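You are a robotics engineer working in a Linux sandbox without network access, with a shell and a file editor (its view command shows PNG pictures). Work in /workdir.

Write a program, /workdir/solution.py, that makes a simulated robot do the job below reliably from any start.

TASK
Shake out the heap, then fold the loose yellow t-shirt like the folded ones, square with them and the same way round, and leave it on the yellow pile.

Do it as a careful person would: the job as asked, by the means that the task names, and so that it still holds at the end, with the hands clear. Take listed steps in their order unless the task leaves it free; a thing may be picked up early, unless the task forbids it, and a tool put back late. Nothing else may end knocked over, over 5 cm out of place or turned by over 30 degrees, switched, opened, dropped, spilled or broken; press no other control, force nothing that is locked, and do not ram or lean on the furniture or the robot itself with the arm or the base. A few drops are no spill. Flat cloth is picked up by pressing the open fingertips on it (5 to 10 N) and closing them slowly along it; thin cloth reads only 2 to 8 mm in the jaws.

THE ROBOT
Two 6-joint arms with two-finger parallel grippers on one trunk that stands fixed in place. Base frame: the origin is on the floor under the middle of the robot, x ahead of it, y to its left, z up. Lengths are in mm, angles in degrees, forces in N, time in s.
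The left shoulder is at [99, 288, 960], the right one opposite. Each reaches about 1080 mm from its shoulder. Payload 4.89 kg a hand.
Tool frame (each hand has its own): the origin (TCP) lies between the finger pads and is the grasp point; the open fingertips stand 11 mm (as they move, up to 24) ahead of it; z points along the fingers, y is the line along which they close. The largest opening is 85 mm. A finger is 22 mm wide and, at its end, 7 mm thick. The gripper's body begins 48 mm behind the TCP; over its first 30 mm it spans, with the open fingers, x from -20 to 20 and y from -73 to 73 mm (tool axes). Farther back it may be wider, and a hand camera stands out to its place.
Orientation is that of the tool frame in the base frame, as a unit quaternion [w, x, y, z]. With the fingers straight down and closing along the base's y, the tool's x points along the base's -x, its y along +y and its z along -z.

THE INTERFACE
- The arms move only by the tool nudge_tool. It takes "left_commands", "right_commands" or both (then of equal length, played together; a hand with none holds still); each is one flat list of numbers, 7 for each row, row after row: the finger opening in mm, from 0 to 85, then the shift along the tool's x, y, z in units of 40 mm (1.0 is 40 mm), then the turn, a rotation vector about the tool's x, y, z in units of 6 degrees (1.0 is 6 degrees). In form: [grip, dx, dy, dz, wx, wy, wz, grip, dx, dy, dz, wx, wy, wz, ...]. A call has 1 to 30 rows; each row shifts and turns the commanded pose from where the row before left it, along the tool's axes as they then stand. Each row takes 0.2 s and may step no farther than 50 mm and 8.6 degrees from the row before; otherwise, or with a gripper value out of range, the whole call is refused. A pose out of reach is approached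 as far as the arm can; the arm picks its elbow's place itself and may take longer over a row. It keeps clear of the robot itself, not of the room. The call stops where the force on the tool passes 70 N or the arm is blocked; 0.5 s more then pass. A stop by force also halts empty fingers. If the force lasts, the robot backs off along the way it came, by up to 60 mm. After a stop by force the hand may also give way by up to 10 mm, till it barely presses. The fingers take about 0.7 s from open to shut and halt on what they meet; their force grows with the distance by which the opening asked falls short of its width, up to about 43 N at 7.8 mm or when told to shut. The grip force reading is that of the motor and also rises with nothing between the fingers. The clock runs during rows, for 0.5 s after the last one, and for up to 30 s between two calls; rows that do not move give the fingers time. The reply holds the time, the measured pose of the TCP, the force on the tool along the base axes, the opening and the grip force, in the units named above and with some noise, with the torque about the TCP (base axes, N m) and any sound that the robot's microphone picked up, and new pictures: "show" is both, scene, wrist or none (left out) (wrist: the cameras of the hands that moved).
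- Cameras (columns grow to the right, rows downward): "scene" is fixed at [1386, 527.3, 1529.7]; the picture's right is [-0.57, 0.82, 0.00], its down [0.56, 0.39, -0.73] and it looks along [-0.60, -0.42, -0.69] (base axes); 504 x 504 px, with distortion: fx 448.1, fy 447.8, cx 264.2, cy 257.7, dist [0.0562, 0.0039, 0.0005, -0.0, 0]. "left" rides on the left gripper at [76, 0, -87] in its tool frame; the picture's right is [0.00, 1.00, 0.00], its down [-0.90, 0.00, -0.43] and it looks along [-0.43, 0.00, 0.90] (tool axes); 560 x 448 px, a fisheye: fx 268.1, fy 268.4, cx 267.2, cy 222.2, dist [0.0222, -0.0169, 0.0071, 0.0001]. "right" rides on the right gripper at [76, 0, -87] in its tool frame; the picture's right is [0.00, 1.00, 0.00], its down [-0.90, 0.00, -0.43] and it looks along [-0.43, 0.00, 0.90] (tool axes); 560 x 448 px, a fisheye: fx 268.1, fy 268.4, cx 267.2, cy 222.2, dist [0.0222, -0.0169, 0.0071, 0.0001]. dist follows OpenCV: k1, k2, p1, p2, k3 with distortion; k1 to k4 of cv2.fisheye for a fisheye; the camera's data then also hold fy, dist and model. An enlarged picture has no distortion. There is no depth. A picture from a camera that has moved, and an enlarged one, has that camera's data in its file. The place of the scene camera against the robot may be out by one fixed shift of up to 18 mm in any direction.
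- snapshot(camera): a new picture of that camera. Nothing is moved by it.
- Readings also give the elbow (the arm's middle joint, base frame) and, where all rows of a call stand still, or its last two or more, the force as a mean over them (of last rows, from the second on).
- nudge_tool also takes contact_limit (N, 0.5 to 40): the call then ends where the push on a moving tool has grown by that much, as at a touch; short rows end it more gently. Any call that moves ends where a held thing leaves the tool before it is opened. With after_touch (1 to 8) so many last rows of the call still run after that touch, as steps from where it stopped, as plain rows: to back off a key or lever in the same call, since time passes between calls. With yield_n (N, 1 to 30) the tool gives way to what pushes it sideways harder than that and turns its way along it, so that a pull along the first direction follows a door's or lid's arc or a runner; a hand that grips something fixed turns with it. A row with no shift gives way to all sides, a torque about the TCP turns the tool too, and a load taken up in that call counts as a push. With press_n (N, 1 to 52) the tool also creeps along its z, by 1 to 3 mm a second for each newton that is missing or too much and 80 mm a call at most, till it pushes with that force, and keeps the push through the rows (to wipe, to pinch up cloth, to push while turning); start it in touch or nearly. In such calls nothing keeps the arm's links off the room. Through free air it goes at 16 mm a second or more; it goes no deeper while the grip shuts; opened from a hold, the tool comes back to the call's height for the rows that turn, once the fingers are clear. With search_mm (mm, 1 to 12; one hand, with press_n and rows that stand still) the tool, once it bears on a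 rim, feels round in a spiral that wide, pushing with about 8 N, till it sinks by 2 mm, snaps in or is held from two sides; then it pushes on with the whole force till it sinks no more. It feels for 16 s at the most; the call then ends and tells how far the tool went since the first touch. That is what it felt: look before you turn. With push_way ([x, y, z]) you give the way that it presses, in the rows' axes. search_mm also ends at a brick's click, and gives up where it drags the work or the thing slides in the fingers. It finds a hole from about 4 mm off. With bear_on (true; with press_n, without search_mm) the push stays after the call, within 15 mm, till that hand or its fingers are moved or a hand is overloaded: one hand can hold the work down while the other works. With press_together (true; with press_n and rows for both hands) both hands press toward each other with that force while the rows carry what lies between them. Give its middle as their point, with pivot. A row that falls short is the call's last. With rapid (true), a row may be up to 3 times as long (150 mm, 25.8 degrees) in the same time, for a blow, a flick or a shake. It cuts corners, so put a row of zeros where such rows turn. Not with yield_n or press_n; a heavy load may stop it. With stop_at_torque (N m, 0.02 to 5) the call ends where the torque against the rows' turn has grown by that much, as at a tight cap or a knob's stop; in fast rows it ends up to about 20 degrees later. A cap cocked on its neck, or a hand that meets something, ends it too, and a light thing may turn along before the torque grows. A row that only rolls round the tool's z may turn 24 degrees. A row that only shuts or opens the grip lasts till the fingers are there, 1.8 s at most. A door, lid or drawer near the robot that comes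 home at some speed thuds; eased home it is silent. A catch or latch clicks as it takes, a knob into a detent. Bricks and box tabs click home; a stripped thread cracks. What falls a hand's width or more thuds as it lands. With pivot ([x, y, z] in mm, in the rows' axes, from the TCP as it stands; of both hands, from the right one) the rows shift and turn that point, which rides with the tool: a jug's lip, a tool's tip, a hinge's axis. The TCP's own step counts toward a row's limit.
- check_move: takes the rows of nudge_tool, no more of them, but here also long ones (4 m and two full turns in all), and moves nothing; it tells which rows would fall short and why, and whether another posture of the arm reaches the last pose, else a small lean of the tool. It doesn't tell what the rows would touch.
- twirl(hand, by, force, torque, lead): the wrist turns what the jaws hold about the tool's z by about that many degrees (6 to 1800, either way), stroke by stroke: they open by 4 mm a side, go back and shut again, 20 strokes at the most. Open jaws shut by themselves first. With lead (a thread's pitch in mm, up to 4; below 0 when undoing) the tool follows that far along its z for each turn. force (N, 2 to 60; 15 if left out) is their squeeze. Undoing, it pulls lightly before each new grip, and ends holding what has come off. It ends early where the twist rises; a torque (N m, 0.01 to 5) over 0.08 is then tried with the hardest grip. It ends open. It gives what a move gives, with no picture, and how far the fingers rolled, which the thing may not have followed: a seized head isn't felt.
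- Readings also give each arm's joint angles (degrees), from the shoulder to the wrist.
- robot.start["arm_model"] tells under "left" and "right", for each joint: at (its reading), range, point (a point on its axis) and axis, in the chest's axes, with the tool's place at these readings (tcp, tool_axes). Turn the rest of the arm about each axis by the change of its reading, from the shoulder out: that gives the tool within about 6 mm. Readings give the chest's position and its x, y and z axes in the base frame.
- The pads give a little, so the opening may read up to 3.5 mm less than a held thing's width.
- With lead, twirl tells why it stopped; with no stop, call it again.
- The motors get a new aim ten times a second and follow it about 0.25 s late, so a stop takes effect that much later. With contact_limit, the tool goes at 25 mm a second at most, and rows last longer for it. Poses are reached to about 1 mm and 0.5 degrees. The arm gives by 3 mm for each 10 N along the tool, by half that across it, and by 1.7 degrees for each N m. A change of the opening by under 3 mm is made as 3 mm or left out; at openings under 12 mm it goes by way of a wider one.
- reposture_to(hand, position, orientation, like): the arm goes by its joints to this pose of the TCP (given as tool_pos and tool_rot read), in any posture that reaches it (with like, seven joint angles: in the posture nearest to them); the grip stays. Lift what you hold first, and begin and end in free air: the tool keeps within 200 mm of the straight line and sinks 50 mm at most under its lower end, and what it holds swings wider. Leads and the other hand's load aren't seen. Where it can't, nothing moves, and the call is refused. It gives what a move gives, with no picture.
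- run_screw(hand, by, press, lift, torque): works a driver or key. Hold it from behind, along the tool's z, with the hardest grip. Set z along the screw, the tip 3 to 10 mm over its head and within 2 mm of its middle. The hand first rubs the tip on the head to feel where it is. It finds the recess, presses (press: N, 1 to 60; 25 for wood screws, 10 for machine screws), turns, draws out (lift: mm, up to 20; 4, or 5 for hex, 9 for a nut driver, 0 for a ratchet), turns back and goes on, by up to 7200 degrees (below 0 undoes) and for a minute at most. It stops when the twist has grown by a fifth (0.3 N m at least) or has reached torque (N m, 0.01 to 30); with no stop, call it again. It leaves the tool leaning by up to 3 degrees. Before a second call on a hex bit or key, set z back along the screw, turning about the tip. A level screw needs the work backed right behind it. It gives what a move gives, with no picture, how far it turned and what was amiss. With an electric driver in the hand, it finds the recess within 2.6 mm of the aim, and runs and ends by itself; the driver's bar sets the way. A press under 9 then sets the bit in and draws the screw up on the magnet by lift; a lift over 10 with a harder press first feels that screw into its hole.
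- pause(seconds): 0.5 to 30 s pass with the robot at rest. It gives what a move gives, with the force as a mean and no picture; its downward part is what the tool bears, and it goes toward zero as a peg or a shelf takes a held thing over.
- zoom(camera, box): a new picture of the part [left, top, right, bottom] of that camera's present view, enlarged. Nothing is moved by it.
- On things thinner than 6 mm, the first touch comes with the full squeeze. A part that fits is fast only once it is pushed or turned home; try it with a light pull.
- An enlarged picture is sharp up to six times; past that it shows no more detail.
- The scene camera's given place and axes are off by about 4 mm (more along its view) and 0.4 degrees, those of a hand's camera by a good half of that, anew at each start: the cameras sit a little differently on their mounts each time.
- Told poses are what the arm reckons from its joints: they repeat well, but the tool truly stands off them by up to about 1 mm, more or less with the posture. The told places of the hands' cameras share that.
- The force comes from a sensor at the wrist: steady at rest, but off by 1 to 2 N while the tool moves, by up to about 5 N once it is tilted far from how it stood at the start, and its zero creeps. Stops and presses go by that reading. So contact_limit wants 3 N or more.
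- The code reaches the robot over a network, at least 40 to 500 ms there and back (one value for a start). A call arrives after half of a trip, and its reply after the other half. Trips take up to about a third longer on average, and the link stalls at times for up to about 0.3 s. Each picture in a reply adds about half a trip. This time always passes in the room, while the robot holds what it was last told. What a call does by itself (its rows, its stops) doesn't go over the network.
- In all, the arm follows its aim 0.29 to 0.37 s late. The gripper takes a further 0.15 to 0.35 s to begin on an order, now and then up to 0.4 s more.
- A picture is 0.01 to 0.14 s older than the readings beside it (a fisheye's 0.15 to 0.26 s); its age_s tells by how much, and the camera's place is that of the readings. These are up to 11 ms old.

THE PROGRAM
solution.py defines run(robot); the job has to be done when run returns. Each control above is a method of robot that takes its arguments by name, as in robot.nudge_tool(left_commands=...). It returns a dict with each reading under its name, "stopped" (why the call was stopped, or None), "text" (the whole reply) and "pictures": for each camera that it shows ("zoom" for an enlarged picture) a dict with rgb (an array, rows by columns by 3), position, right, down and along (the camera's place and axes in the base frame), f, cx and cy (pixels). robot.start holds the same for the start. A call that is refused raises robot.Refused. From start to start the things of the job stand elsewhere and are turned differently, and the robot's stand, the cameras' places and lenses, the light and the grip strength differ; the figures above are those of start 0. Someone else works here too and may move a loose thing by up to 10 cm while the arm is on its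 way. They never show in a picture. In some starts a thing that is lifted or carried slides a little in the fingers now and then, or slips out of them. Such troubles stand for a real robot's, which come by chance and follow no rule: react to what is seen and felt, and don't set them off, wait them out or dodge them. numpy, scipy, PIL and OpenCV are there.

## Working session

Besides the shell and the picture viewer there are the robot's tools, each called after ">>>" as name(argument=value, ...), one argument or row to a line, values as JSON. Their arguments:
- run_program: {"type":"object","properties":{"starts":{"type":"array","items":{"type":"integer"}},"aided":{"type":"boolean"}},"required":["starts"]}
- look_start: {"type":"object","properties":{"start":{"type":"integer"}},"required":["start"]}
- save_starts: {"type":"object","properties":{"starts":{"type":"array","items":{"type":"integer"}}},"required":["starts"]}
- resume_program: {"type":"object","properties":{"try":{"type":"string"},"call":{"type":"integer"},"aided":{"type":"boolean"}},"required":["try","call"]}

Start 0 reads:
time: 0.0
left_tool_pos: [633.7, 451.0, 1056.7]
left_tool_rot: [0.0, 0.0, 1.0, 0.0]
left_ft_force: [0.0, 0.0, 0.0]
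left_moment: [0.0, 0.0, 0.0]
left_finger_gap: 85.1
left_grip_force: 0.0
left_joint angles: [-16.6, 10.1, 0.0, 91.6, 101.8, 90.0, -16.6]
left_elbow: [134.0, 435.0, 1377.9]
right_tool_pos: [558.5, -49.7, 1078.1]
right_tool_rot: [0.001, 0.001, 1.0, -0.001]
right_ft_force: [0.0, 0.0, 0.0]
right_moment: [0.0, 0.0, 0.0]
right_finger_gap: 85.1
right_grip_force: 0.1
right_joint angles: [24.2, 16.1, 0.0, 81.0, 97.1, 90.1, 24.3]
right_elbow: [163.9, -365.0, 1368.0]
chest position: [-0.1, 0.0, 960.0]
chest axes: [[1.0, 0.0, 0.0], [0.0, 1.0, 0.0], [0.0, 0.0, 1.0]]
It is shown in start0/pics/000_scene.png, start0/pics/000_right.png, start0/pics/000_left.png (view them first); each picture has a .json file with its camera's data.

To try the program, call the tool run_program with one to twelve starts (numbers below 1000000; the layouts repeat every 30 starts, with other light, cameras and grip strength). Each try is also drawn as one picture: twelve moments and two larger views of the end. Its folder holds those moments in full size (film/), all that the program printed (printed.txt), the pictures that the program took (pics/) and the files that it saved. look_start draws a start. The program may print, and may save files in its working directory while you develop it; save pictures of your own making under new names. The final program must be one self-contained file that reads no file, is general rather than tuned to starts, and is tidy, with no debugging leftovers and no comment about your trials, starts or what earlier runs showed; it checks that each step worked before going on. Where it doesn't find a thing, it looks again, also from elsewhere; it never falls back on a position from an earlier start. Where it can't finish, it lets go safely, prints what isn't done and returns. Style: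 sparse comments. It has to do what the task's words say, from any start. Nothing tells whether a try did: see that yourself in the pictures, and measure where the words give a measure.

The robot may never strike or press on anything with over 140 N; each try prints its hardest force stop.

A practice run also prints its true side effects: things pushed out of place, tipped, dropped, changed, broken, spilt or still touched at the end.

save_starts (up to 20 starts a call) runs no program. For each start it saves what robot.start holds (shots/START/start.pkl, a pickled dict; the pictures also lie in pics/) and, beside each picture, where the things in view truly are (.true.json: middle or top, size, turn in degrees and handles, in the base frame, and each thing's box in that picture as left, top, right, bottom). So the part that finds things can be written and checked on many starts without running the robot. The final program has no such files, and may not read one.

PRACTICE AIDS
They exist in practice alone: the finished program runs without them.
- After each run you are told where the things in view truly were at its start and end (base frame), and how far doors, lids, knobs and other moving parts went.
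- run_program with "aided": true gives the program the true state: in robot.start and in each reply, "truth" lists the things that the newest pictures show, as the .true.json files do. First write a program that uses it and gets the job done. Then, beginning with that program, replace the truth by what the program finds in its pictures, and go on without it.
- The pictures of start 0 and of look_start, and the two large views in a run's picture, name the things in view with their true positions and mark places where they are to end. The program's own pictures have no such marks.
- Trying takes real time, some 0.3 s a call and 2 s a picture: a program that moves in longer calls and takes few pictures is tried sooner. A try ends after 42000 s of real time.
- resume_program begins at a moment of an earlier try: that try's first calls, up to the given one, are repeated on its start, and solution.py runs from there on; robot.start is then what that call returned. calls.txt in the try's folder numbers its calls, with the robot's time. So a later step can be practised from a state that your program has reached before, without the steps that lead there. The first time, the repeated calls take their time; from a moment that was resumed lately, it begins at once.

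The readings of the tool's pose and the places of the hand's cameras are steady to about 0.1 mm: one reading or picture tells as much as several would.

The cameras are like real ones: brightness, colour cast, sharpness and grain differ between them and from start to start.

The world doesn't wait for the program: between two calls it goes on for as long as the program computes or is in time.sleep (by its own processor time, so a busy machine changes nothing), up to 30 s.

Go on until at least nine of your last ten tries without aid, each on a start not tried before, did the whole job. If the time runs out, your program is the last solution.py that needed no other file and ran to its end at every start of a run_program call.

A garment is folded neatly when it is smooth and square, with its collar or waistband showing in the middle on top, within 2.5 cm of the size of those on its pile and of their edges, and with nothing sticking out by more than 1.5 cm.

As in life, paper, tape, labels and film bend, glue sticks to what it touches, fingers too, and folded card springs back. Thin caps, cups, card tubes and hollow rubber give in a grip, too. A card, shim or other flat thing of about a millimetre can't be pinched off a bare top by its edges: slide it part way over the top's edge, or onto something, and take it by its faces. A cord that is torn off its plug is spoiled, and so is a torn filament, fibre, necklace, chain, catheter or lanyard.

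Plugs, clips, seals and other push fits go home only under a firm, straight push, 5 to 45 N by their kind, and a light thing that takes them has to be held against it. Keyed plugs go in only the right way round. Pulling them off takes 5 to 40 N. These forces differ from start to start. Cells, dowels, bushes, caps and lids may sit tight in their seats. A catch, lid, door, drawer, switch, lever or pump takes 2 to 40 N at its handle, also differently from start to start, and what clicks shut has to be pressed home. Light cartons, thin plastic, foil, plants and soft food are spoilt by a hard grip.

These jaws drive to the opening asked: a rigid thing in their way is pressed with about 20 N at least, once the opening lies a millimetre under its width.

```bash
cd /workdir && ls -laR . | head -50 && cat start0/pics/*.json && nproc && free -g && python3 -c "import cv2, numpy, scipy; print(cv2.__version__, numpy.__version__, scipy.__version__)"; pip list 2>/dev/null
```

```text
.:
total 16
drwxr-xr-x  4 agent agent 4096 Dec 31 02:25 .
drwxr-xr-x 22 root  root  4096 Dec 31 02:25 ..
drwxr-xr-x  2 agent agent 4096 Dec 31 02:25 pics
drwxr-xr-x  3 agent agent 4096 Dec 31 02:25 start0

./pics:
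total 8
drwxr-xr-x 2 agent agent 4096 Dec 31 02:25 .
drwxr-xr-x 4 agent agent 4096 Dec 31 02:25 ..

./start0:
total 12
drwxr-xr-x 3 agent agent 4096 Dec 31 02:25 .
drwxr-xr-x 4 agent agent 4096 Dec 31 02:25 ..
drwxr-xr-x 2 agent agent 4096 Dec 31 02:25 pics

./start0/pics:
total 1168
drwxr-xr-x 2 agent agent   4096 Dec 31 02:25 .
drwxr-xr-x 3 agent agent   4096 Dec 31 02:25 ..
-rw-r--r-- 1 agent agent    269 Jan  1  1970 000_left.json
-rw-r--r-- 1 agent agent 379510 Jan  1  1970 000_left.png
-rw-r--r-- 1 agent agent    271 Jan  1  1970 000_right.json
-rw-r--r-- 1 agent agent 400078 Jan  1  1970 000_right.png
-rw-r--r-- 1 agent agent    271 Jan  1  1970 000_scene.json
-rw-r--r-- 1 agent agent 391659 Jan  1  1970 000_scene.png
{"position": [557.4, 451.4, 1144.7], "right": [-0.0002, 1.0, 0.001], "down": [0.9022, -0.0001, 0.4315], "along": [0.4315, 0.0011, -0.9022], "f": 268.1, "cx": 267.2, "cy": 222.2, "fy": 268.4, "dist": [0.0222, -0.0169, 0.0071, 0.0001], "model": "fisheye", "age_s": 0.183}{"position": [483.0, -49.3, 1164.9], "right": [0.0018, 1.0, -0.0006], "down": [0.9022, -0.0013, 0.4313], "along": [0.4313, -0.0013, -0.9022], "f": 268.1, "cx": 267.2, "cy": 222.2, "fy": 268.4, "dist": [0.0222, -0.0169, 0.0071, 0.0001], "model": "fisheye", "age_s": 0.172}{"position": [1386.0, 527.3, 1529.7], "right": [-0.5725, 0.8199, 0.0], "down": [0.5639, 0.3937, -0.726], "along": [-0.5953, -0.4156, -0.6877], "f": 448.1, "cx": 264.2, "cy": 257.7, "fy": 447.8, "dist": [0.0562, 0.0039, 0.0005, -0.0, 0], "model": "radial", "age_s": 0.107}2
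               total        used        free      shared  buff/cache   available
Mem:               3           0           3           0           0           3
Swap:              0           0           0
4.12.0 2.3.5 1.16.1
```

View /workdir/start0/pics/000_scene.png

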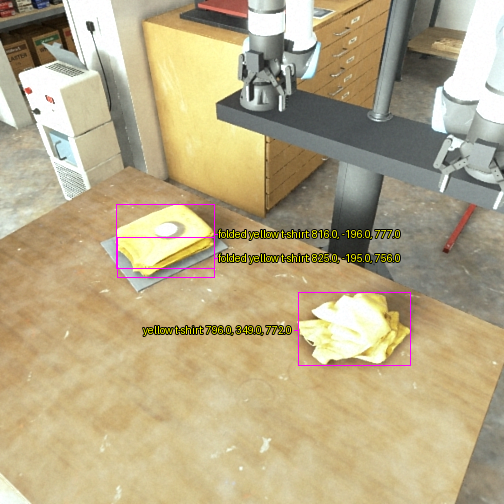

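View /workdir/start0/pics/000_left.png

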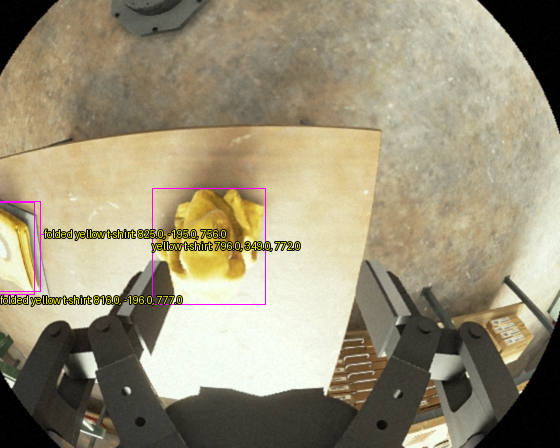

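View /workdir/start0/pics/000_right.png

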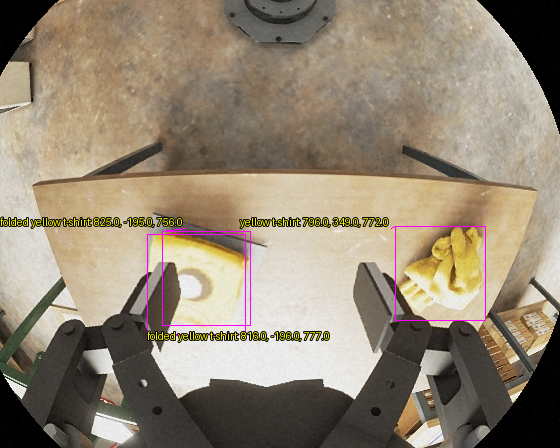

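>>> save_starts(
  starts=[0,1,2,3,4,5,6,7,8,9,10,11,12,13,14,15,16,17,18,19],
)

```text
shots/0: start.pkl, pics/000_scene.true.json, pics/000_right.true.json, pics/000_left.true.json
shots/1: start.pkl, pics/000_scene.true.json, pics/000_right.true.json, pics/000_left.true.json
shots/2: start.pkl, pics/000_scene.true.json, pics/000_right.true.json, pics/000_left.true.json
shots/3: start.pkl, pics/000_scene.true.json, pics/000_right.true.json, pics/000_left.true.json
shots/4: start.pkl, pics/000_scene.true.json, pics/000_right.true.json, pics/000_left.true.json
shots/5: start.pkl, pics/000_scene.true.json, pics/000_right.true.json, pics/000_left.true.json
shots/6: start.pkl, pics/000_scene.true.json, pics/000_right.true.json, pics/000_left.true.json
shots/7: start.pkl, pics/000_scene.true.json, pics/000_right.true.json, pics/000_left.true.json
shots/8: start.pkl, pics/000_scene.true.json, pics/000_right.true.json, pics/000_left.true.json
shots/9: start.pkl, pics/000_scene.true.json, pics/000_right.true.json, pics/000_left.true.json
shots/10: start.pkl, pics/000_scene.true.json, pics/000_right.true.json, pics/000_left.true.json
shots/11: start.pkl, pics/000_scene.true.json, pics/000_right.true.json, pics/000_left.true.json
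shots/12: start.pkl, pics/000_scene.true.json, pics/000_right.true.json, pics/000_left.true.json
shots/13: start.pkl, pics/000_scene.true.json, pics/000_right.true.json, pics/000_left.true.json
shots/14: start.pkl, pics/000_scene.true.json, pics/000_right.true.json, pics/000_left.true.json
shots/15: start.pkl, pics/000_scene.true.json, pics/000_right.true.json, pics/000_left.true.json
shots/16: start.pkl, pics/000_scene.true.json, pics/000_right.true.json, pics/000_left.true.json
shots/17: start.pkl, pics/000_scene.true.json, pics/000_right.true.json, pics/000_left.true.json
shots/18: start.pkl, pics/000_scene.true.json, pics/000_right.true.json, pics/000_left.true.json
shots/19: start.pkl, pics/000_scene.true.json, pics/000_right.true.json, pics/000_left.true.json
```

```bash
cd /workdir && ls shots shots/0 shots/0/pics; cat shots/0/pics/*.true.json; python3 -c "
import pickle
d=pickle.load(open('shots/0/start.pkl','rb'))
for k,v in d.items():
    if k!='pictures': print(k, v)
    else:
        for c,p in v.items(): print(c,{a:(b if a!='rgb' else b.shape) for a,b in p.items()})
"; python3 --version; which gcc g++ cc clang; python3 -c "import numba"; python3 -c "import torch"; python3 -c "import matplotlib"; python3 -c "import mujoco"
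```

```text
shots:
0
1
10
11
12
13
14
15
16
17
18
19
2
3
4
5
6
7
8
9

shots/0:
pics
start.pkl

shots/0/pics:
000_left.json
000_left.png
000_left.true.json
000_right.json
000_right.png
000_right.true.json
000_scene.json
000_scene.png
000_scene.true.json
{"time_s": 0.0, "things": [{"name": "yellow pile", "top": [856.0, -89.0, 808.0], "size": [380.0, 240.0], "yaw": -108.0}, {"name": "yellow t-shirt", "centre": [796.0, 349.0, 772.0], "corners": [[692.0, 351.0, 751.0], [846.0, 235.0, 752.0], [905.0, 329.0, 745.0], [723.0, 446.0, 744.0]], "top_z": 848.0, "own_corners": [[711.0, 334.0, 742.0], [788.0, 353.0, 741.0], [844.0, 251.0, 741.0], [739.0, 423.0, 741.0]], "lies_open": 0.2, "neck": [886.0, 322.0, 742.0], "box": [152, 188, 265, 304]}, {"name": "folded yellow t-shirt", "centre": [816.0, -196.0, 777.0], "size": [189.0, 229.0, 21.0], "yaw": -107.0, "tilt": 0, "foot_top_z": [767.0, 788.0], "box": [-23, 202, 34, 294]}, {"name": "folded yellow t-shirt", "centre": [825.0, -195.0, 756.0], "size": [189.0, 229.0, 21.0], "yaw": -109.0, "tilt": 0, "foot_top_z": [744.0, 768.0], "box": [-14, 201, 40, 291]}]}{"time_s": 0.0, "things": [{"name": "yellow pile", "top": [856.0, -89.0, 808.0], "size": [380.0, 240.0], "yaw": -108.0}, {"name": "yellow t-shirt", "centre": [796.0, 349.0, 772.0], "corners": [[692.0, 351.0, 751.0], [846.0, 235.0, 752.0], [905.0, 329.0, 745.0], [723.0, 446.0, 744.0]], "top_z": 848.0, "own_corners": [[711.0, 334.0, 742.0], [788.0, 353.0, 741.0], [844.0, 251.0, 741.0], [739.0, 423.0, 741.0]], "lies_open": 0.2, "neck": [886.0, 322.0, 742.0], "box": [395, 226, 485, 320]}, {"name": "folded yellow t-shirt", "centre": [816.0, -196.0, 777.0], "size": [189.0, 229.0, 21.0], "yaw": -107.0, "tilt": 0, "foot_top_z": [767.0, 788.0], "box": [147, 234, 245, 334]}, {"name": "folded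 yellow t-shirt", "centre": [825.0, -195.0, 756.0], "size": [189.0, 229.0, 21.0], "yaw": -109.0, "tilt": 0, "foot_top_z": [744.0, 768.0], "box": [162, 231, 250, 325]}]}{"time_s": 0.0, "things": [{"name": "yellow pile", "top": [856.0, -89.0, 808.0], "size": [380.0, 240.0], "yaw": -108.0}, {"name": "yellow t-shirt", "centre": [796.0, 349.0, 772.0], "corners": [[692.0, 351.0, 751.0], [846.0, 235.0, 752.0], [905.0, 329.0, 745.0], [723.0, 446.0, 744.0]], "top_z": 848.0, "own_corners": [[711.0, 334.0, 742.0], [788.0, 353.0, 741.0], [844.0, 251.0, 741.0], [739.0, 423.0, 741.0]], "lies_open": 0.2, "neck": [886.0, 322.0, 742.0], "box": [298, 292, 410, 365]}, {"name": "folded yellow t-shirt", "centre": [816.0, -196.0, 777.0], "size": [189.0, 229.0, 21.0], "yaw": -107.0, "tilt": 0, "foot_top_z": [767.0, 788.0], "box": [116, 204, 214, 268]}, {"name": "folded yellow t-shirt", "centre": [825.0, -195.0, 756.0], "size": [189.0, 229.0, 21.0], "yaw": -109.0, "tilt": 0, "foot_top_z": [744.0, 768.0], "box": [117, 237, 214, 277]}]}stopped None
text time: 0.0
left_tool_pos: [633.7, 451.0, 1056.7]
left_tool_rot: [0.0, 0.0, 1.0, 0.0]
left_ft_force: [0.0, 0.0, 0.0]
left_moment: [0.0, 0.0, 0.0]
left_finger_gap: 85.1
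left_grip_force: 0.0
left_joint angles: [-16.6, 10.1, 0.0, 91.6, 101.8, 90.0, -16.6]
left_elbow: [134.0, 435.0, 1377.9]
right_tool_pos: [558.5, -49.7, 1078.1]
right_tool_rot: [0.001, 0.001, 1.0, -0.001]
right_ft_force: [0.0, 0.0, 0.0]
right_moment: [0.0, 0.0, 0.0]
right_finger_gap: 85.1
right_grip_force: 0.1
right_joint angles: [24.2, 16.1, 0.0, 81.0, 97.1, 90.1, 24.3]
right_elbow: [163.9, -365.0, 1368.0]
chest position: [-0.1, 0.0, 960.0]
chest axes: [[1.0, 0.0, 0.0], [0.0, 1.0, 0.0], [0.0, 0.0, 1.0]]
time 0.0
left_tool_pos [633.7, 451.0, 1056.7]
left_tool_rot [0.0, 0.0, 1.0, 0.0]
left_ft_force [0.0, 0.0, 0.0]
left_moment [0.0, 0.0, 0.0]
left_finger_gap 85.1
left_grip_force 0.0
left_joint angles [-16.6, 10.1, 0.0, 91.6, 101.8, 90.0, -16.6]
left_elbow [134.0, 435.0, 1377.9]
right_tool_pos [558.5, -49.7, 1078.1]
right_tool_rot [0.001, 0.001, 1.0, -0.001]
right_ft_force [0.0, 0.0, 0.0]
right_moment [0.0, 0.0, 0.0]
right_finger_gap 85.1
right_grip_force 0.1
right_joint angles [24.2, 16.1, 0.0, 81.0, 97.1, 90.1, 24.3]
right_elbow [163.9, -365.0, 1368.0]
chest position [-0.1, 0.0, 960.0]
chest axes [[1.0, 0.0, 0.0], [0.0, 1.0, 0.0], [0.0, 0.0, 1.0]]
scene {'position': array([1386. ,  527.3, 1529.7]), 'right': array([-0.5725,  0.8199,  0.    ]), 'down': array([ 0.5639,  0.3937, -0.726 ]), 'along': array([-0.5953, -0.4156, -0.6877]), 'f': 448.1, 'cx': 264.2, 'cy': 257.7, 'fy': 447.8, 'dist': array([ 0.0562,  0.0039,  0.0005, -0.    ,  0.    ]), 'model': 'radial', 'age_s': 0.107, 'rgb': (504, 504, 3)}
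right {'position': array([ 483. ,  -49.3, 1164.9]), 'right': array([ 1.8e-03,  1.0e+00, -6.0e-04]), 'down': array([ 0.9022, -0.0013,  0.4313]), 'along': array([ 0.4313, -0.0013, -0.9022]), 'f': 268.1, 'cx': 267.2, 'cy': 222.2, 'fy': 268.4, 'dist': array([ 0.0222, -0.0169,  0.0071,  0.0001]), 'model': 'fisheye', 'age_s': 0.172, 'rgb': (448, 560, 3)}
left {'position': array([ 557.4,  451.4, 1144.7]), 'right': array([-2.e-04,  1.e+00,  1.e-03]), 'down': array([ 9.022e-01, -1.000e-04,  4.315e-01]), 'along': array([ 0.4315,  0.0011, -0.9022]), 'f': 268.1, 'cx': 267.2, 'cy': 222.2, 'fy': 268.4, 'dist': array([ 0.0222, -0.0169,  0.0071,  0.0001]), 'model': 'fisheye', 'age_s': 0.183, 'rgb': (448, 560, 3)}
arm_model {'left': {'at': [-16.57, 10.12, 0.0, 91.6, 101.75, 89.97, -16.56], 'range': [[-170.0, 170.0], [-95.0, 112.0], [0.0, 0.0], [2.0, 164.0], [-66.0, 273.0], [-170.0, 170.0], [-175.0, 175.0]], 'point': [[60.0, 420.0, 0.0], [99.4, 287.7, 0.0], [99.4, 287.7, 0.0], [133.6, 434.6, 418.4], [501.5, 544.1, 338.8], [537.7, 422.3, 338.8], [633.6, 450.8, 238.8]], 'axis': [[0.0, 0.0, -1.0], [-0.2852, 0.9585, 0.0], [0.0, 0.0, 0.0], [-0.2852, 0.9585, 0.0], [0.2852, -0.9585, 0.0], [0.9585, 0.2852, 0.0006], [-0.0007, 0.0003, 1.0]], 'slides': [False, False, False, False, False, False, False], 'tcp': [633.7, 450.8, 96.8], 'tool_axes': [[-1.0, -0.0001, -0.0007], [-0.0001, 1.0, -0.0003], [0.0007, -0.0003, -1.0]]}, 'right': {'at': [24.2, 16.07, 0.0, 81.02, 97.1, 90.12, 24.32], 'range': [[-170.0, 170.0], [-95.0, 112.0], [0.0, 0.0], [2.0, 164.0], [-66.0, 273.0], [-170.0, 170.0], [-175.0, 175.0]], 'point': [[60.0, -420.0, 0.0], [3.4, -294.1, 0.0], [3.4, -294.1, 0.0], [164.4, -365.4, 408.4], [519.2, -205.9, 360.0], [467.2, -90.1, 360.0], [558.5, -49.2, 260.0]], 'axis': [[0.0, 0.0, 1.0], [-0.41, 0.9121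, 0.0], [0.0, 0.0, 0.0], [-0.41, 0.9121, 0.0], [0.41, -0.9121, 0.0], [-0.9121, -0.41, -0.0001], [0.0009, -0.0018, -1.0]], 'slides': [False, False, False, False, False, False, False], 'tcp': [558.6, -49.5, 117.9], 'tool_axes': [[-1.0, 0.0021, -0.0009], [0.0021, 1.0, -0.0018], [0.0009, -0.0018, -1.0]]}}
Python 3.13.15which: no gcc in (/usr/local/sbin:/usr/local/bin:/usr/sbin:/usr/bin:/sbin:/bin)
which: no g++ in (/usr/local/sbin:/usr/local/bin:/usr/sbin:/usr/bin:/sbin:/bin)
which: no cc in (/usr/local/sbin:/usr/local/bin:/usr/sbin:/usr/bin:/sbin:/bin)
which: no clang in (/usr/local/sbin:/usr/local/bin:/usr/sbin:/usr/bin:/sbin:/bin)
Traceback (most recent call last):
  File "<string>", line 1, in <module>
    import numba
ModuleNotFoundError: No module named 'numba'
Traceback (most recent call last):
  File "<string>", line 1, in <module>
    import torch
ModuleNotFoundError: No module named 'torch'
Traceback (most recent call last):
  File "<string>", line 1, in <module>
    import matplotlib
ModuleNotFoundError: No module named 'matplotlib'
```

```bash
cd /workdir && mkdir -p dev view && cat > dev/mont.py <<'E'
import sys, cv2, numpy as np
def mont(files, out, cols=4, w=None, labels=None):
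    ims=[cv2.imread(f) if isinstance(f,str) else f for f in files]
    if w: ims=[cv2.resize(i,(w,int(i.shape[0]*w/i.shape[1])),interpolation=cv2.INTER_AREA) for i in ims]
    H=max(i.shape[0] for i in ims); W=max(i.shape[1] for i in ims)
    rows=(len(ims)+cols-1)//cols
    o=np.zeros((rows*H,cols*W,3),np.uint8)
    for k,i in enumerate(ims):
        i=i.copy()
        l=labels[k] if labels else (files[k][-28:] if isinstance(files[k],str) else str(k))
        cv2.putText(i,l,(3,14),0,0.45,(0,0,0),3); cv2.putText(i,l,(3,14),0,0.45,(255,255,255),1)
        o[k//cols*H:k//cols*H+i.shape[0],k%cols*W:k%cols*W+i.shape[1]]=i
    cv2.imwrite(out,o)
if __name__=='__main__':
    mont(sys.argv[4:],sys.argv[1],int(sys.argv[2]),int(sys.argv[3]) or None)
E
python3 dev/mont.py view/m1.png 4 400 $(for i in $(seq 0 11); do echo shots/$i/pics/000_scene.png; done)
python3 dev/mont.py view/m2.png 4 400 $(for i in $(seq 12 19); do echo shots/$i/pics/000_scene.png; done)
python3 - <<'E'
import json,pickle
for i in range(20):
    t=json.load(open(f'/workdir/shots/{i}/pics/000_scene.true.json'))['things']
    d=pickle.load(open(f'/workdir/shots/{i}/start.pkl','rb'))
    print(i,d['left_tool_pos'],d['right_tool_pos'],d['chest position'],d['pictures']['scene']['position'],d['pictures']['scene']['f'])
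    for x in t:
        print('    ',{k:v for k,v in x.items() if k not in('box','corners','own_corners')})
E
```

```text
0 [633.7, 451.0, 1056.7] [558.5, -49.7, 1078.1] [-0.1, 0.0, 960.0] [1386.   527.3 1529.7] 448.1
     {'name': 'yellow pile', 'top': [856.0, -89.0, 808.0], 'size': [380.0, 240.0], 'yaw': -108.0}
     {'name': 'yellow t-shirt', 'centre': [796.0, 349.0, 772.0], 'top_z': 848.0, 'lies_open': 0.2, 'neck': [886.0, 322.0, 742.0]}
     {'name': 'folded yellow t-shirt', 'centre': [816.0, -196.0, 777.0], 'size': [189.0, 229.0, 21.0], 'yaw': -107.0, 'tilt': 0, 'foot_top_z': [767.0, 788.0]}
     {'name': 'folded yellow t-shirt', 'centre': [825.0, -195.0, 756.0], 'size': [189.0, 229.0, 21.0], 'yaw': -109.0, 'tilt': 0, 'foot_top_z': [744.0, 768.0]}
1 [545.4, 335.2, 1082.6] [551.1, -99.1, 1052.7] [-0.0, 0.0, 960.1] [1140.  -342.  1676.6] 486.7
     {'name': 'yellow pile', 'top': [747.0, -98.0, 808.0], 'size': [380.0, 240.0], 'yaw': -82.0}
     {'name': 'yellow t-shirt', 'centre': [794.0, 331.0, 772.0], 'top_z': 848.0, 'lies_open': 0.21, 'neck': [704.0, 358.0, 742.0]}
     {'name': 'folded yellow t-shirt', 'centre': [759.0, -213.0, 777.0], 'size': [189.0, 229.0, 21.0], 'yaw': -80.0, 'tilt': 0, 'foot_top_z': [767.0, 788.0]}
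     {'name': 'folded yellow t-shirt', 'centre': [770.0, -201.0, 756.0], 'size': [189.0, 229.0, 21.0], 'yaw': -83.0, 'tilt': 0, 'foot_top_z': [744.0, 768.0]}
     {'name': 'shirt board', 'centre': [763.0, -207.0, 743.0], 'size': [220.0, 260.0, 6.0], 'yaw': -82.0, 'tilt': 0, 'foot_top_z': [740.0, 746.0]}
2 [641.9, 377.6, 1102.6] [541.5, -144.0, 1040.3] [-0.1, -0.1, 960.0] [1224.9 -343.7 1695.5] 446.6
     {'name': 'yellow pile', 'top': [826.0, -170.0, 808.0], 'size': [380.0, 240.0], 'yaw': -104.0}
     {'name': 'yellow t-shirt', 'centre': [794.0, 331.0, 772.0], 'top_z': 848.0, 'lies_open': 0.21, 'neck': [704.0, 358.0, 742.0]}
     {'name': 'folded yellow t-shirt', 'centre': [793.0, -280.0, 777.0], 'size': [189.0, 229.0, 21.0], 'yaw': -103.0, 'tilt': 0, 'foot_top_z': [767.0, 788.0]}
     {'name': 'folded yellow t-shirt', 'centre': [803.0, -280.0, 756.0], 'size': [189.0, 229.0, 21.0], 'yaw': -106.0, 'tilt': 0, 'foot_top_z': [744.0, 768.0]}
     {'name': 'shirt board', 'centre': [799.0, -276.0, 743.0], 'size': [220.0, 260.0, 6.0], 'yaw': -104.0, 'tilt': 0, 'foot_top_z': [740.0, 746.0]}
3 [637.1, 375.9, 1096.2] [471.1, -52.8, 1147.3] [-0.1, 0.1, 960.0] [1156.9 -591.5 1399.8] 512.6
     {'name': 'yellow pile', 'top': [822.0, -82.0, 808.0], 'size': [380.0, 240.0], 'yaw': -99.0}
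     {'name': 'yellow t-shirt', 'centre': [792.0, 354.0, 772.0], 'top_z': 849.0, 'lies_open': 0.2, 'neck': [790.0, 319.0, 783.0]}
4 [624.2, 489.7, 1039.9] [548.4, -116.4, 1133.6] [-0.1, -0.1, 960.0] [1352.7   77.7 1694.2] 400.5
     {'name': 'yellow pile', 'top': [743.0, -160.0, 808.0], 'size': [380.0, 240.0], 'yaw': -83.0}
     {'name': 'yellow t-shirt', 'centre': [796.0, 349.0, 772.0], 'top_z': 848.0, 'lies_open': 0.2, 'neck': [886.0, 322.0, 742.0]}
     {'name': 'folded yellow t-shirt', 'centre': [752.0, -274.0, 777.0], 'size': [189.0, 229.0, 21.0], 'yaw': -82.0, 'tilt': 0, 'foot_top_z': [767.0, 788.0]}
5 [576.4, 362.1, 1093.1] [544.9, -130.1, 1113.1] [0.1, -0.1, 960.0] [1194.   535.3 1668.5] 450.4
     {'name': 'yellow pile', 'top': [818.0, -157.0, 808.0], 'size': [380.0, 240.0], 'yaw': -109.0}
     {'name': 'yellow t-shirt', 'centre': [794.0, 331.0, 772.0], 'top_z': 848.0, 'lies_open': 0.21, 'neck': [704.0, 358.0, 742.0]}
     {'name': 'folded yellow t-shirt', 'centre': [776.0, -264.0, 777.0], 'size': [189.0, 229.0, 21.0], 'yaw': -108.0, 'tilt': 0, 'foot_top_z': [767.0, 788.0]}
     {'name': 'folded yellow t-shirt', 'centre': [785.0, -263.0, 756.0], 'size': [189.0, 229.0, 21.0], 'yaw': -110.0, 'tilt': 0, 'foot_top_z': [744.0, 768.0]}
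6 [624.6, 435.2, 1066.8] [551.3, -104.1, 1060.9] [-0.1, 0.0, 960.2] [1467.7  398.7 1519. ] 418.4
     {'name': 'yellow pile', 'top': [800.0, -196.0, 808.0], 'size': [380.0, 240.0], 'yaw': -75.0}
     {'name': 'yellow t-shirt', 'centre': [798.0, 326.0, 772.0], 'top_z': 849.0, 'lies_open': 0.19, 'neck': [800.0, 361.0, 783.0]}
     {'name': 'folded yellow t-shirt', 'centre': [825.0, -308.0, 777.0], 'size': [189.0, 229.0, 21.0], 'yaw': -74.0, 'tilt': 0, 'foot_top_z': [767.0, 788.0]}
7 [598.6, 354.9, 1061.1] [590.5, -139.6, 1104.2] [-0.0, -0.0, 960.1] [ 855.8  708.  1654.9] 457.4
     {'name': 'yellow pile', 'top': [777.0, -160.0, 808.0], 'size': [380.0, 240.0], 'yaw': -64.0}
     {'name': 'yellow t-shirt', 'centre': [794.0, 331.0, 772.0], 'top_z': 848.0, 'lies_open': 0.21, 'neck': [704.0, 358.0, 742.0]}
     {'name': 'folded yellow t-shirt', 'centre': [822.0, -266.0, 777.0], 'size': [189.0, 229.0, 21.0], 'yaw': -63.0, 'tilt': 0, 'foot_top_z': [767.0, 788.0]}
     {'name': 'folded yellow t-shirt', 'centre': [829.0, -261.0, 756.0], 'size': [189.0, 229.0, 21.0], 'yaw': -65.0, 'tilt': 0, 'foot_top_z': [744.0, 768.0]}
     {'name': 'shirt board', 'centre': [825.0, -259.0, 743.0], 'size': [220.0, 260.0, 6.0], 'yaw': -64.0, 'tilt': 0, 'foot_top_z': [740.0, 746.0]}
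8 [598.2, 375.3, 1141.4] [549.4, -111.7, 1094.7] [-0.0, 0.0, 960.2] [1465.3   91.8 1565.4] 383.8
     {'name': 'yellow pile', 'top': [745.0, -111.0, 808.0], 'size': [380.0, 240.0], 'yaw': -58.0}
     {'name': 'yellow t-shirt', 'centre': [794.0, 331.0, 772.0], 'top_z': 848.0, 'lies_open': 0.21, 'neck': [704.0, 359.0, 742.0]}
     {'name': 'folded yellow t-shirt', 'centre': [801.0, -211.0, 777.0], 'size': [189.0, 229.0, 21.0], 'yaw': -57.0, 'tilt': 0, 'foot_top_z': [767.0, 788.0]}
     {'name': 'folded yellow t-shirt', 'centre': [806.0, -206.0, 756.0], 'size': [189.0, 229.0, 21.0], 'yaw': -60.0, 'tilt': 0, 'foot_top_z': [744.0, 768.0]}
     {'name': 'shirt board', 'centre': [803.0, -204.0, 743.0], 'size': [220.0, 260.0, 6.0], 'yaw': -58.0, 'tilt': 0, 'foot_top_z': [740.0, 746.0]}
9 [598.6, 386.8, 1067.3] [544.6, -131.9, 1128.0] [-0.1, 0.1, 960.0] [1246.   528.3 1617.9] 456.0
     {'name': 'yellow pile', 'top': [814.0, -112.0, 808.0], 'size': [380.0, 240.0], 'yaw': -83.0}
     {'name': 'yellow t-shirt', 'centre': [792.0, 354.0, 772.0], 'top_z': 849.0, 'lies_open': 0.2, 'neck': [790.0, 319.0, 783.0]}
10 [477.3, 293.9, 1139.4] [554.9, -79.4, 1065.1] [-0.0, -0.0, 960.0] [1101.8  517.1 1759.6] 462.0
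     {'name': 'yellow pile', 'top': [865.0, -150.0, 808.0], 'size': [380.0, 240.0], 'yaw': -112.0}
     {'name': 'yellow t-shirt', 'centre': [794.0, 331.0, 772.0], 'top_z': 848.0, 'lies_open': 0.21, 'neck': [704.0, 358.0, 742.0]}
     {'name': 'folded yellow t-shirt', 'centre': [818.0, -254.0, 777.0], 'size': [189.0, 229.0, 21.0], 'yaw': -110.0, 'tilt': 0, 'foot_top_z': [767.0, 788.0]}
     {'name': 'folded yellow t-shirt', 'centre': [827.0, -251.0, 756.0], 'size': [189.0, 229.0, 21.0], 'yaw': -113.0, 'tilt': 0, 'foot_top_z': [744.0, 768.0]}
11 [485.4, 281.1, 1089.0] [537.7, -157.6, 1123.9] [0.1, -0.0, 960.0] [1196.8  536.3 1688.2] 450.3
     {'name': 'yellow pile', 'top': [831.0, -182.0, 808.0], 'size': [380.0, 240.0], 'yaw': -114.0}
     {'name': 'yellow t-shirt', 'centre': [796.0, 349.0, 772.0], 'top_z': 848.0, 'lies_open': 0.2, 'neck': [886.0, 322.0, 742.0]}
     {'name': 'folded yellow t-shirt', 'centre': [780.0, -285.0, 777.0], 'size': [189.0, 229.0, 21.0], 'yaw': -112.0, 'tilt': 0, 'foot_top_z': [767.0, 788.0]}
12 [552.9, 337.8, 1041.0] [548.4, -114.2, 1106.7] [-0.1, -0.1, 960.0] [1574.6 -764.7 1581.2] 635.7
     {'name': 'yellow pile', 'top': [769.0, -183.0, 808.0], 'size': [380.0, 240.0], 'yaw': -73.0}
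     {'name': 'yellow t-shirt', 'centre': [792.0, 354.0, 772.0], 'top_z': 849.0, 'lies_open': 0.2, 'neck': [790.0, 319.0, 783.0]}
13 [582.9, 345.7, 1127.4] [542.4, -141.2, 1129.4] [-0.1, -0.1, 960.0] [1406.3  749.8 1856. ] 642.0
     {'name': 'yellow pile', 'top': [826.0, -174.0, 808.0], 'size': [380.0, 240.0], 'yaw': -93.0}
     {'name': 'yellow t-shirt', 'centre': [798.0, 326.0, 772.0], 'top_z': 849.0, 'lies_open': 0.19, 'neck': [800.0, 361.0, 783.0]}
14 [507.1, 348.1, 1126.6] [552.7, -93.9, 1061.1] [0.1, 0.2, 960.1] [ 963.9 -618.4 1600.7] 446.2
     {'name': 'yellow pile', 'top': [789.0, -183.0, 808.0], 'size': [380.0, 240.0], 'yaw': -93.0}
     {'name': 'yellow t-shirt', 'centre': [792.0, 354.0, 772.0], 'top_z': 849.0, 'lies_open': 0.2, 'neck': [790.0, 319.0, 783.0]}
     {'name': 'folded yellow t-shirt', 'centre': [779.0, -298.0, 777.0], 'size': [189.0, 229.0, 21.0], 'yaw': -92.0, 'tilt': 0, 'foot_top_z': [767.0, 788.0]}
     {'name': 'folded yellow t-shirt', 'centre': [789.0, -296.0, 756.0], 'size': [189.0, 229.0, 21.0], 'yaw': -94.0, 'tilt': 0, 'foot_top_z': [744.0, 768.0]}
     {'name': 'shirt board', 'centre': [784.0, -293.0, 743.0], 'size': [220.0, 260.0, 6.0], 'yaw': -93.0, 'tilt': 0, 'foot_top_z': [740.0, 746.0]}
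15 [611.2, 462.3, 1073.8] [557.5, -62.3, 1066.9] [0.2, 0.2, 960.2] [1372.4   83.7 1675.6] 390.2
     {'name': 'yellow pile', 'top': [747.0, -135.0, 808.0], 'size': [380.0, 240.0], 'yaw': -58.0}
     {'name': 'yellow t-shirt', 'centre': [794.0, 331.0, 772.0], 'top_z': 848.0, 'lies_open': 0.21, 'neck': [704.0, 358.0, 742.0]}
     {'name': 'folded yellow t-shirt', 'centre': [803.0, -235.0, 777.0], 'size': [189.0, 229.0, 21.0], 'yaw': -57.0, 'tilt': 0, 'foot_top_z': [767.0, 788.0]}
     {'name': 'folded yellow t-shirt', 'centre': [808.0, -230.0, 756.0], 'size': [189.0, 229.0, 21.0], 'yaw': -60.0, 'tilt': 0, 'foot_top_z': [744.0, 768.0]}
     {'name': 'shirt board', 'centre': [805.0, -228.0, 743.0], 'size': [220.0, 260.0, 6.0], 'yaw': -58.0, 'tilt': 0, 'foot_top_z': [740.0, 746.0]}
16 [635.7, 358.6, 1140.9] [535.6, -165.3, 1054.3] [0.1, -0.1, 959.9] [1111.9 -416.3 1690.3] 438.9
     {'name': 'yellow pile', 'top': [784.0, -146.0, 808.0], 'size': [380.0, 240.0], 'yaw': -75.0}
     {'name': 'yellow t-shirt', 'centre': [792.0, 354.0, 772.0], 'top_z': 849.0, 'lies_open': 0.2, 'neck': [790.0, 319.0, 783.0]}
     {'name': 'folded yellow t-shirt', 'centre': [809.0, -258.0, 777.0], 'size': [189.0, 229.0, 21.0], 'yaw': -74.0, 'tilt': 0, 'foot_top_z': [767.0, 788.0]}
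     {'name': 'folded yellow t-shirt', 'centre': [818.0, -246.0, 756.0], 'size': [189.0, 229.0, 21.0], 'yaw': -76.0, 'tilt': 0, 'foot_top_z': [744.0, 768.0]}
     {'name': 'shirt board', 'centre': [812.0, -252.0, 743.0], 'size': [220.0, 260.0, 6.0], 'yaw': -75.0, 'tilt': 0, 'foot_top_z': [740.0, 746.0]}
17 [508.0, 358.8, 1141.2] [543.9, -136.1, 1119.8] [0.1, 0.0, 960.0] [1025.7  766.8 1559.2] 454.7
     {'name': 'yellow pile', 'top': [840.0, -179.0, 808.0], 'size': [380.0, 240.0], 'yaw': -104.0}
     {'name': 'yellow t-shirt', 'centre': [796.0, 349.0, 772.0], 'top_z': 848.0, 'lies_open': 0.2, 'neck': [886.0, 322.0, 742.0]}
18 [530.7, 366.1, 1125.4] [555.1, -79.1, 1095.8] [-0.2, 0.1, 960.2] [1203.7 -294.  1667.5] 435.9
     {'name': 'yellow pile', 'top': [743.0, -95.0, 808.0], 'size': [380.0, 240.0], 'yaw': -78.0}
     {'name': 'yellow t-shirt', 'centre': [797.0, 326.0, 772.0], 'top_z': 849.0, 'lies_open': 0.19, 'neck': [800.0, 361.0, 783.0]}
     {'name': 'folded yellow t-shirt', 'centre': [761.0, -208.0, 777.0], 'size': [189.0, 229.0, 21.0], 'yaw': -77.0, 'tilt': 0, 'foot_top_z': [767.0, 788.0]}
     {'name': 'folded yellow t-shirt', 'centre': [771.0, -196.0, 756.0], 'size': [189.0, 229.0, 21.0], 'yaw': -79.0, 'tilt': 0, 'foot_top_z': [744.0, 768.0]}
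     {'name': 'shirt board', 'centre': [765.0, -203.0, 743.0], 'size': [220.0, 260.0, 6.0], 'yaw': -78.0, 'tilt': 0, 'foot_top_z': [740.0, 746.0]}
19 [657.6, 395.1, 1081.9] [550.8, -103.4, 1060.8] [0.1, 0.1, 960.0] [1265.7  487.8 1622.5] 474.2
     {'name': 'yellow pile', 'top': [804.0, -81.0, 808.0], 'size': [380.0, 240.0], 'yaw': -101.0}
     {'name': 'yellow t-shirt', 'centre': [794.0, 331.0, 772.0], 'top_z': 848.0, 'lies_open': 0.21, 'neck': [704.0, 358.0, 742.0]}
     {'name': 'folded yellow t-shirt', 'centre': [776.0, -193.0, 777.0], 'size': [189.0, 229.0, 21.0], 'yaw': -100.0, 'tilt': 0, 'foot_top_z': [767.0, 788.0]}
     {'name': 'folded yellow t-shirt', 'centre': [786.0, -195.0, 756.0], 'size': [189.0, 229.0, 21.0], 'yaw': -103.0, 'tilt': 0, 'foot_top_z': [744.0, 768.0]}
     {'name': 'shirt board', 'centre': [782.0, -189.0, 743.0], 'size': [220.0, 260.0, 6.0], 'yaw': -101.0, 'tilt': 0, 'foot_top_z': [740.0, 746.0]}
```

View /workdir/view/m1.png

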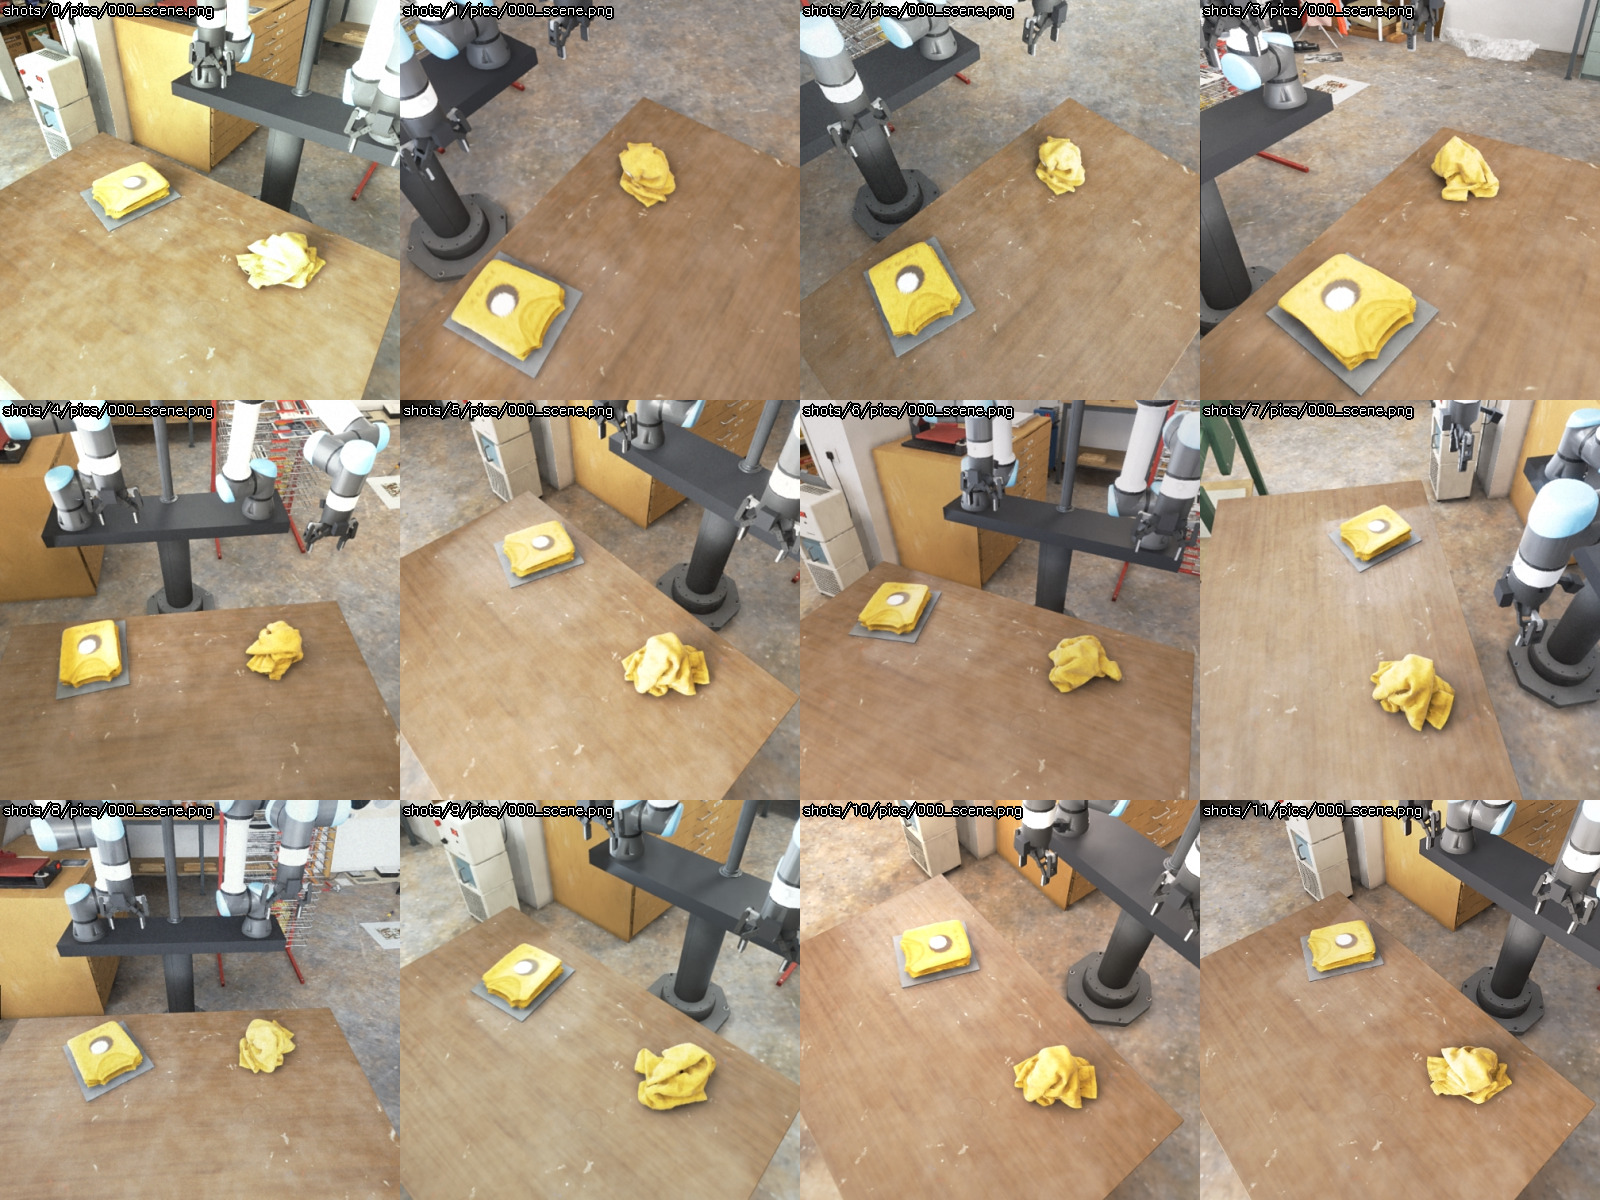

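View /workdir/view/m2.png

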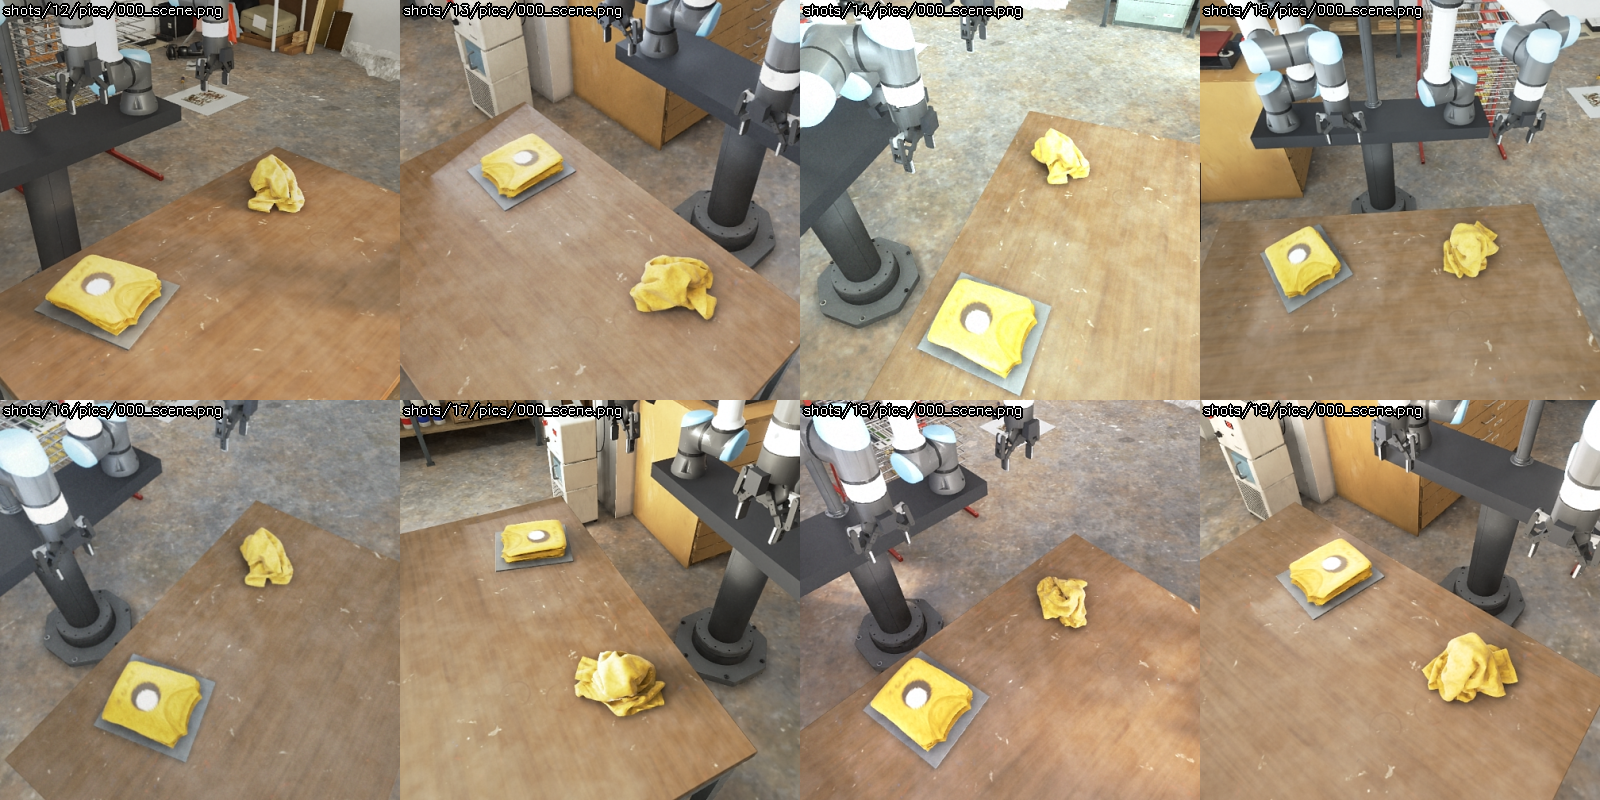

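>>> look_start(
  start=1,
)

```text
time: 0.0
left_tool_pos: [545.4, 335.2, 1082.6]
left_tool_rot: [-0.001, -0.001, 1.0, 0.0]
left_ft_force: [0.0, 0.0, 0.0]
left_moment: [0.0, 0.0, 0.0]
left_finger_gap: 85.1
left_grip_force: 0.1
left_joint angles: [-5.8, -1.7, 0.0, 100.5, 98.7, 90.1, -5.8]
left_elbow: [48.0, 411.9, 1385.2]
right_tool_pos: [551.1, -99.1, 1052.7]
right_tool_rot: [-0.001, 0.0, 1.0, 0.0]
right_ft_force: [0.0, 0.0, 0.0]
right_moment: [0.0, 0.0, 0.0]
right_finger_gap: 85.1
right_grip_force: 0.1
right_joint angles: [19.9, 11.9, 0.0, 90.0, 101.8, 90.0, 19.9]
right_elbow: [140.0, -384.2, 1376.2]
chest position: [-0.0, 0.0, 960.1]
chest axes: [[1.0, 0.0, 0.0], [0.0, 1.0, 0.0], [0.0, 0.0, 1.0]]
pictures: runs/002_start1/pics/000_scene.png, runs/002_start1/pics/000_right.png, runs/002_start1/pics/000_left.png
```

```bash
cd /workdir && python3 dev/mont.py view/m1.png 4 420 $(for i in 1 2 3 4 5 6; do echo shots/$i/pics/000_right.png shots/$i/pics/000_left.png; done); for i in 0 1 3 6; do python3 -c "
import json
print([t for t in json.load(open('shots/$i/pics/000_scene.true.json'))['things'] if t['name']=='yellow t-shirt'])"; done
```

```text
[{'name': 'yellow t-shirt', 'centre': [796.0, 349.0, 772.0], 'corners': [[692.0, 351.0, 751.0], [846.0, 235.0, 752.0], [905.0, 329.0, 745.0], [723.0, 446.0, 744.0]], 'top_z': 848.0, 'own_corners': [[711.0, 334.0, 742.0], [788.0, 353.0, 741.0], [844.0, 251.0, 741.0], [739.0, 423.0, 741.0]], 'lies_open': 0.2, 'neck': [886.0, 322.0, 742.0], 'box': [298, 292, 410, 365]}]
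[{'name': 'yellow t-shirt', 'centre': [794.0, 331.0, 772.0], 'corners': [[685.0, 351.0, 745.0], [867.0, 234.0, 744.0], [898.0, 329.0, 751.0], [744.0, 445.0, 752.0]], 'top_z': 848.0, 'own_corners': [[879.0, 346.0, 742.0], [802.0, 327.0, 741.0], [746.0, 429.0, 741.0], [851.0, 257.0, 741.0]], 'lies_open': 0.21, 'neck': [704.0, 358.0, 742.0], 'box': [276, 179, 347, 261]}]
[{'name': 'yellow t-shirt', 'centre': [792.0, 354.0, 772.0], 'corners': [[686.0, 371.0, 744.0], [795.0, 234.0, 745.0], [907.0, 324.0, 743.0], [793.0, 446.0, 746.0]], 'top_z': 849.0, 'own_corners': [[802.0, 397.0, 741.0], [821.0, 348.0, 742.0], [804.0, 241.0, 741.0], [738.0, 392.0, 741.0]], 'lies_open': 0.2, 'neck': [790.0, 319.0, 783.0], 'box': [291, 171, 377, 254]}]
[{'name': 'yellow t-shirt', 'centre': [798.0, 326.0, 772.0], 'corners': [[683.0, 356.0, 743.0], [797.0, 234.0, 746.0], [904.0, 309.0, 744.0], [795.0, 446.0, 745.0]], 'top_z': 849.0, 'own_corners': [[788.0, 283.0, 741.0], [769.0, 332.0, 742.0], [786.0, 439.0, 741.0], [852.0, 288.0, 741.0]], 'lies_open': 0.19, 'neck': [800.0, 361.0, 783.0], 'box': [313, 296, 406, 368]}]
```

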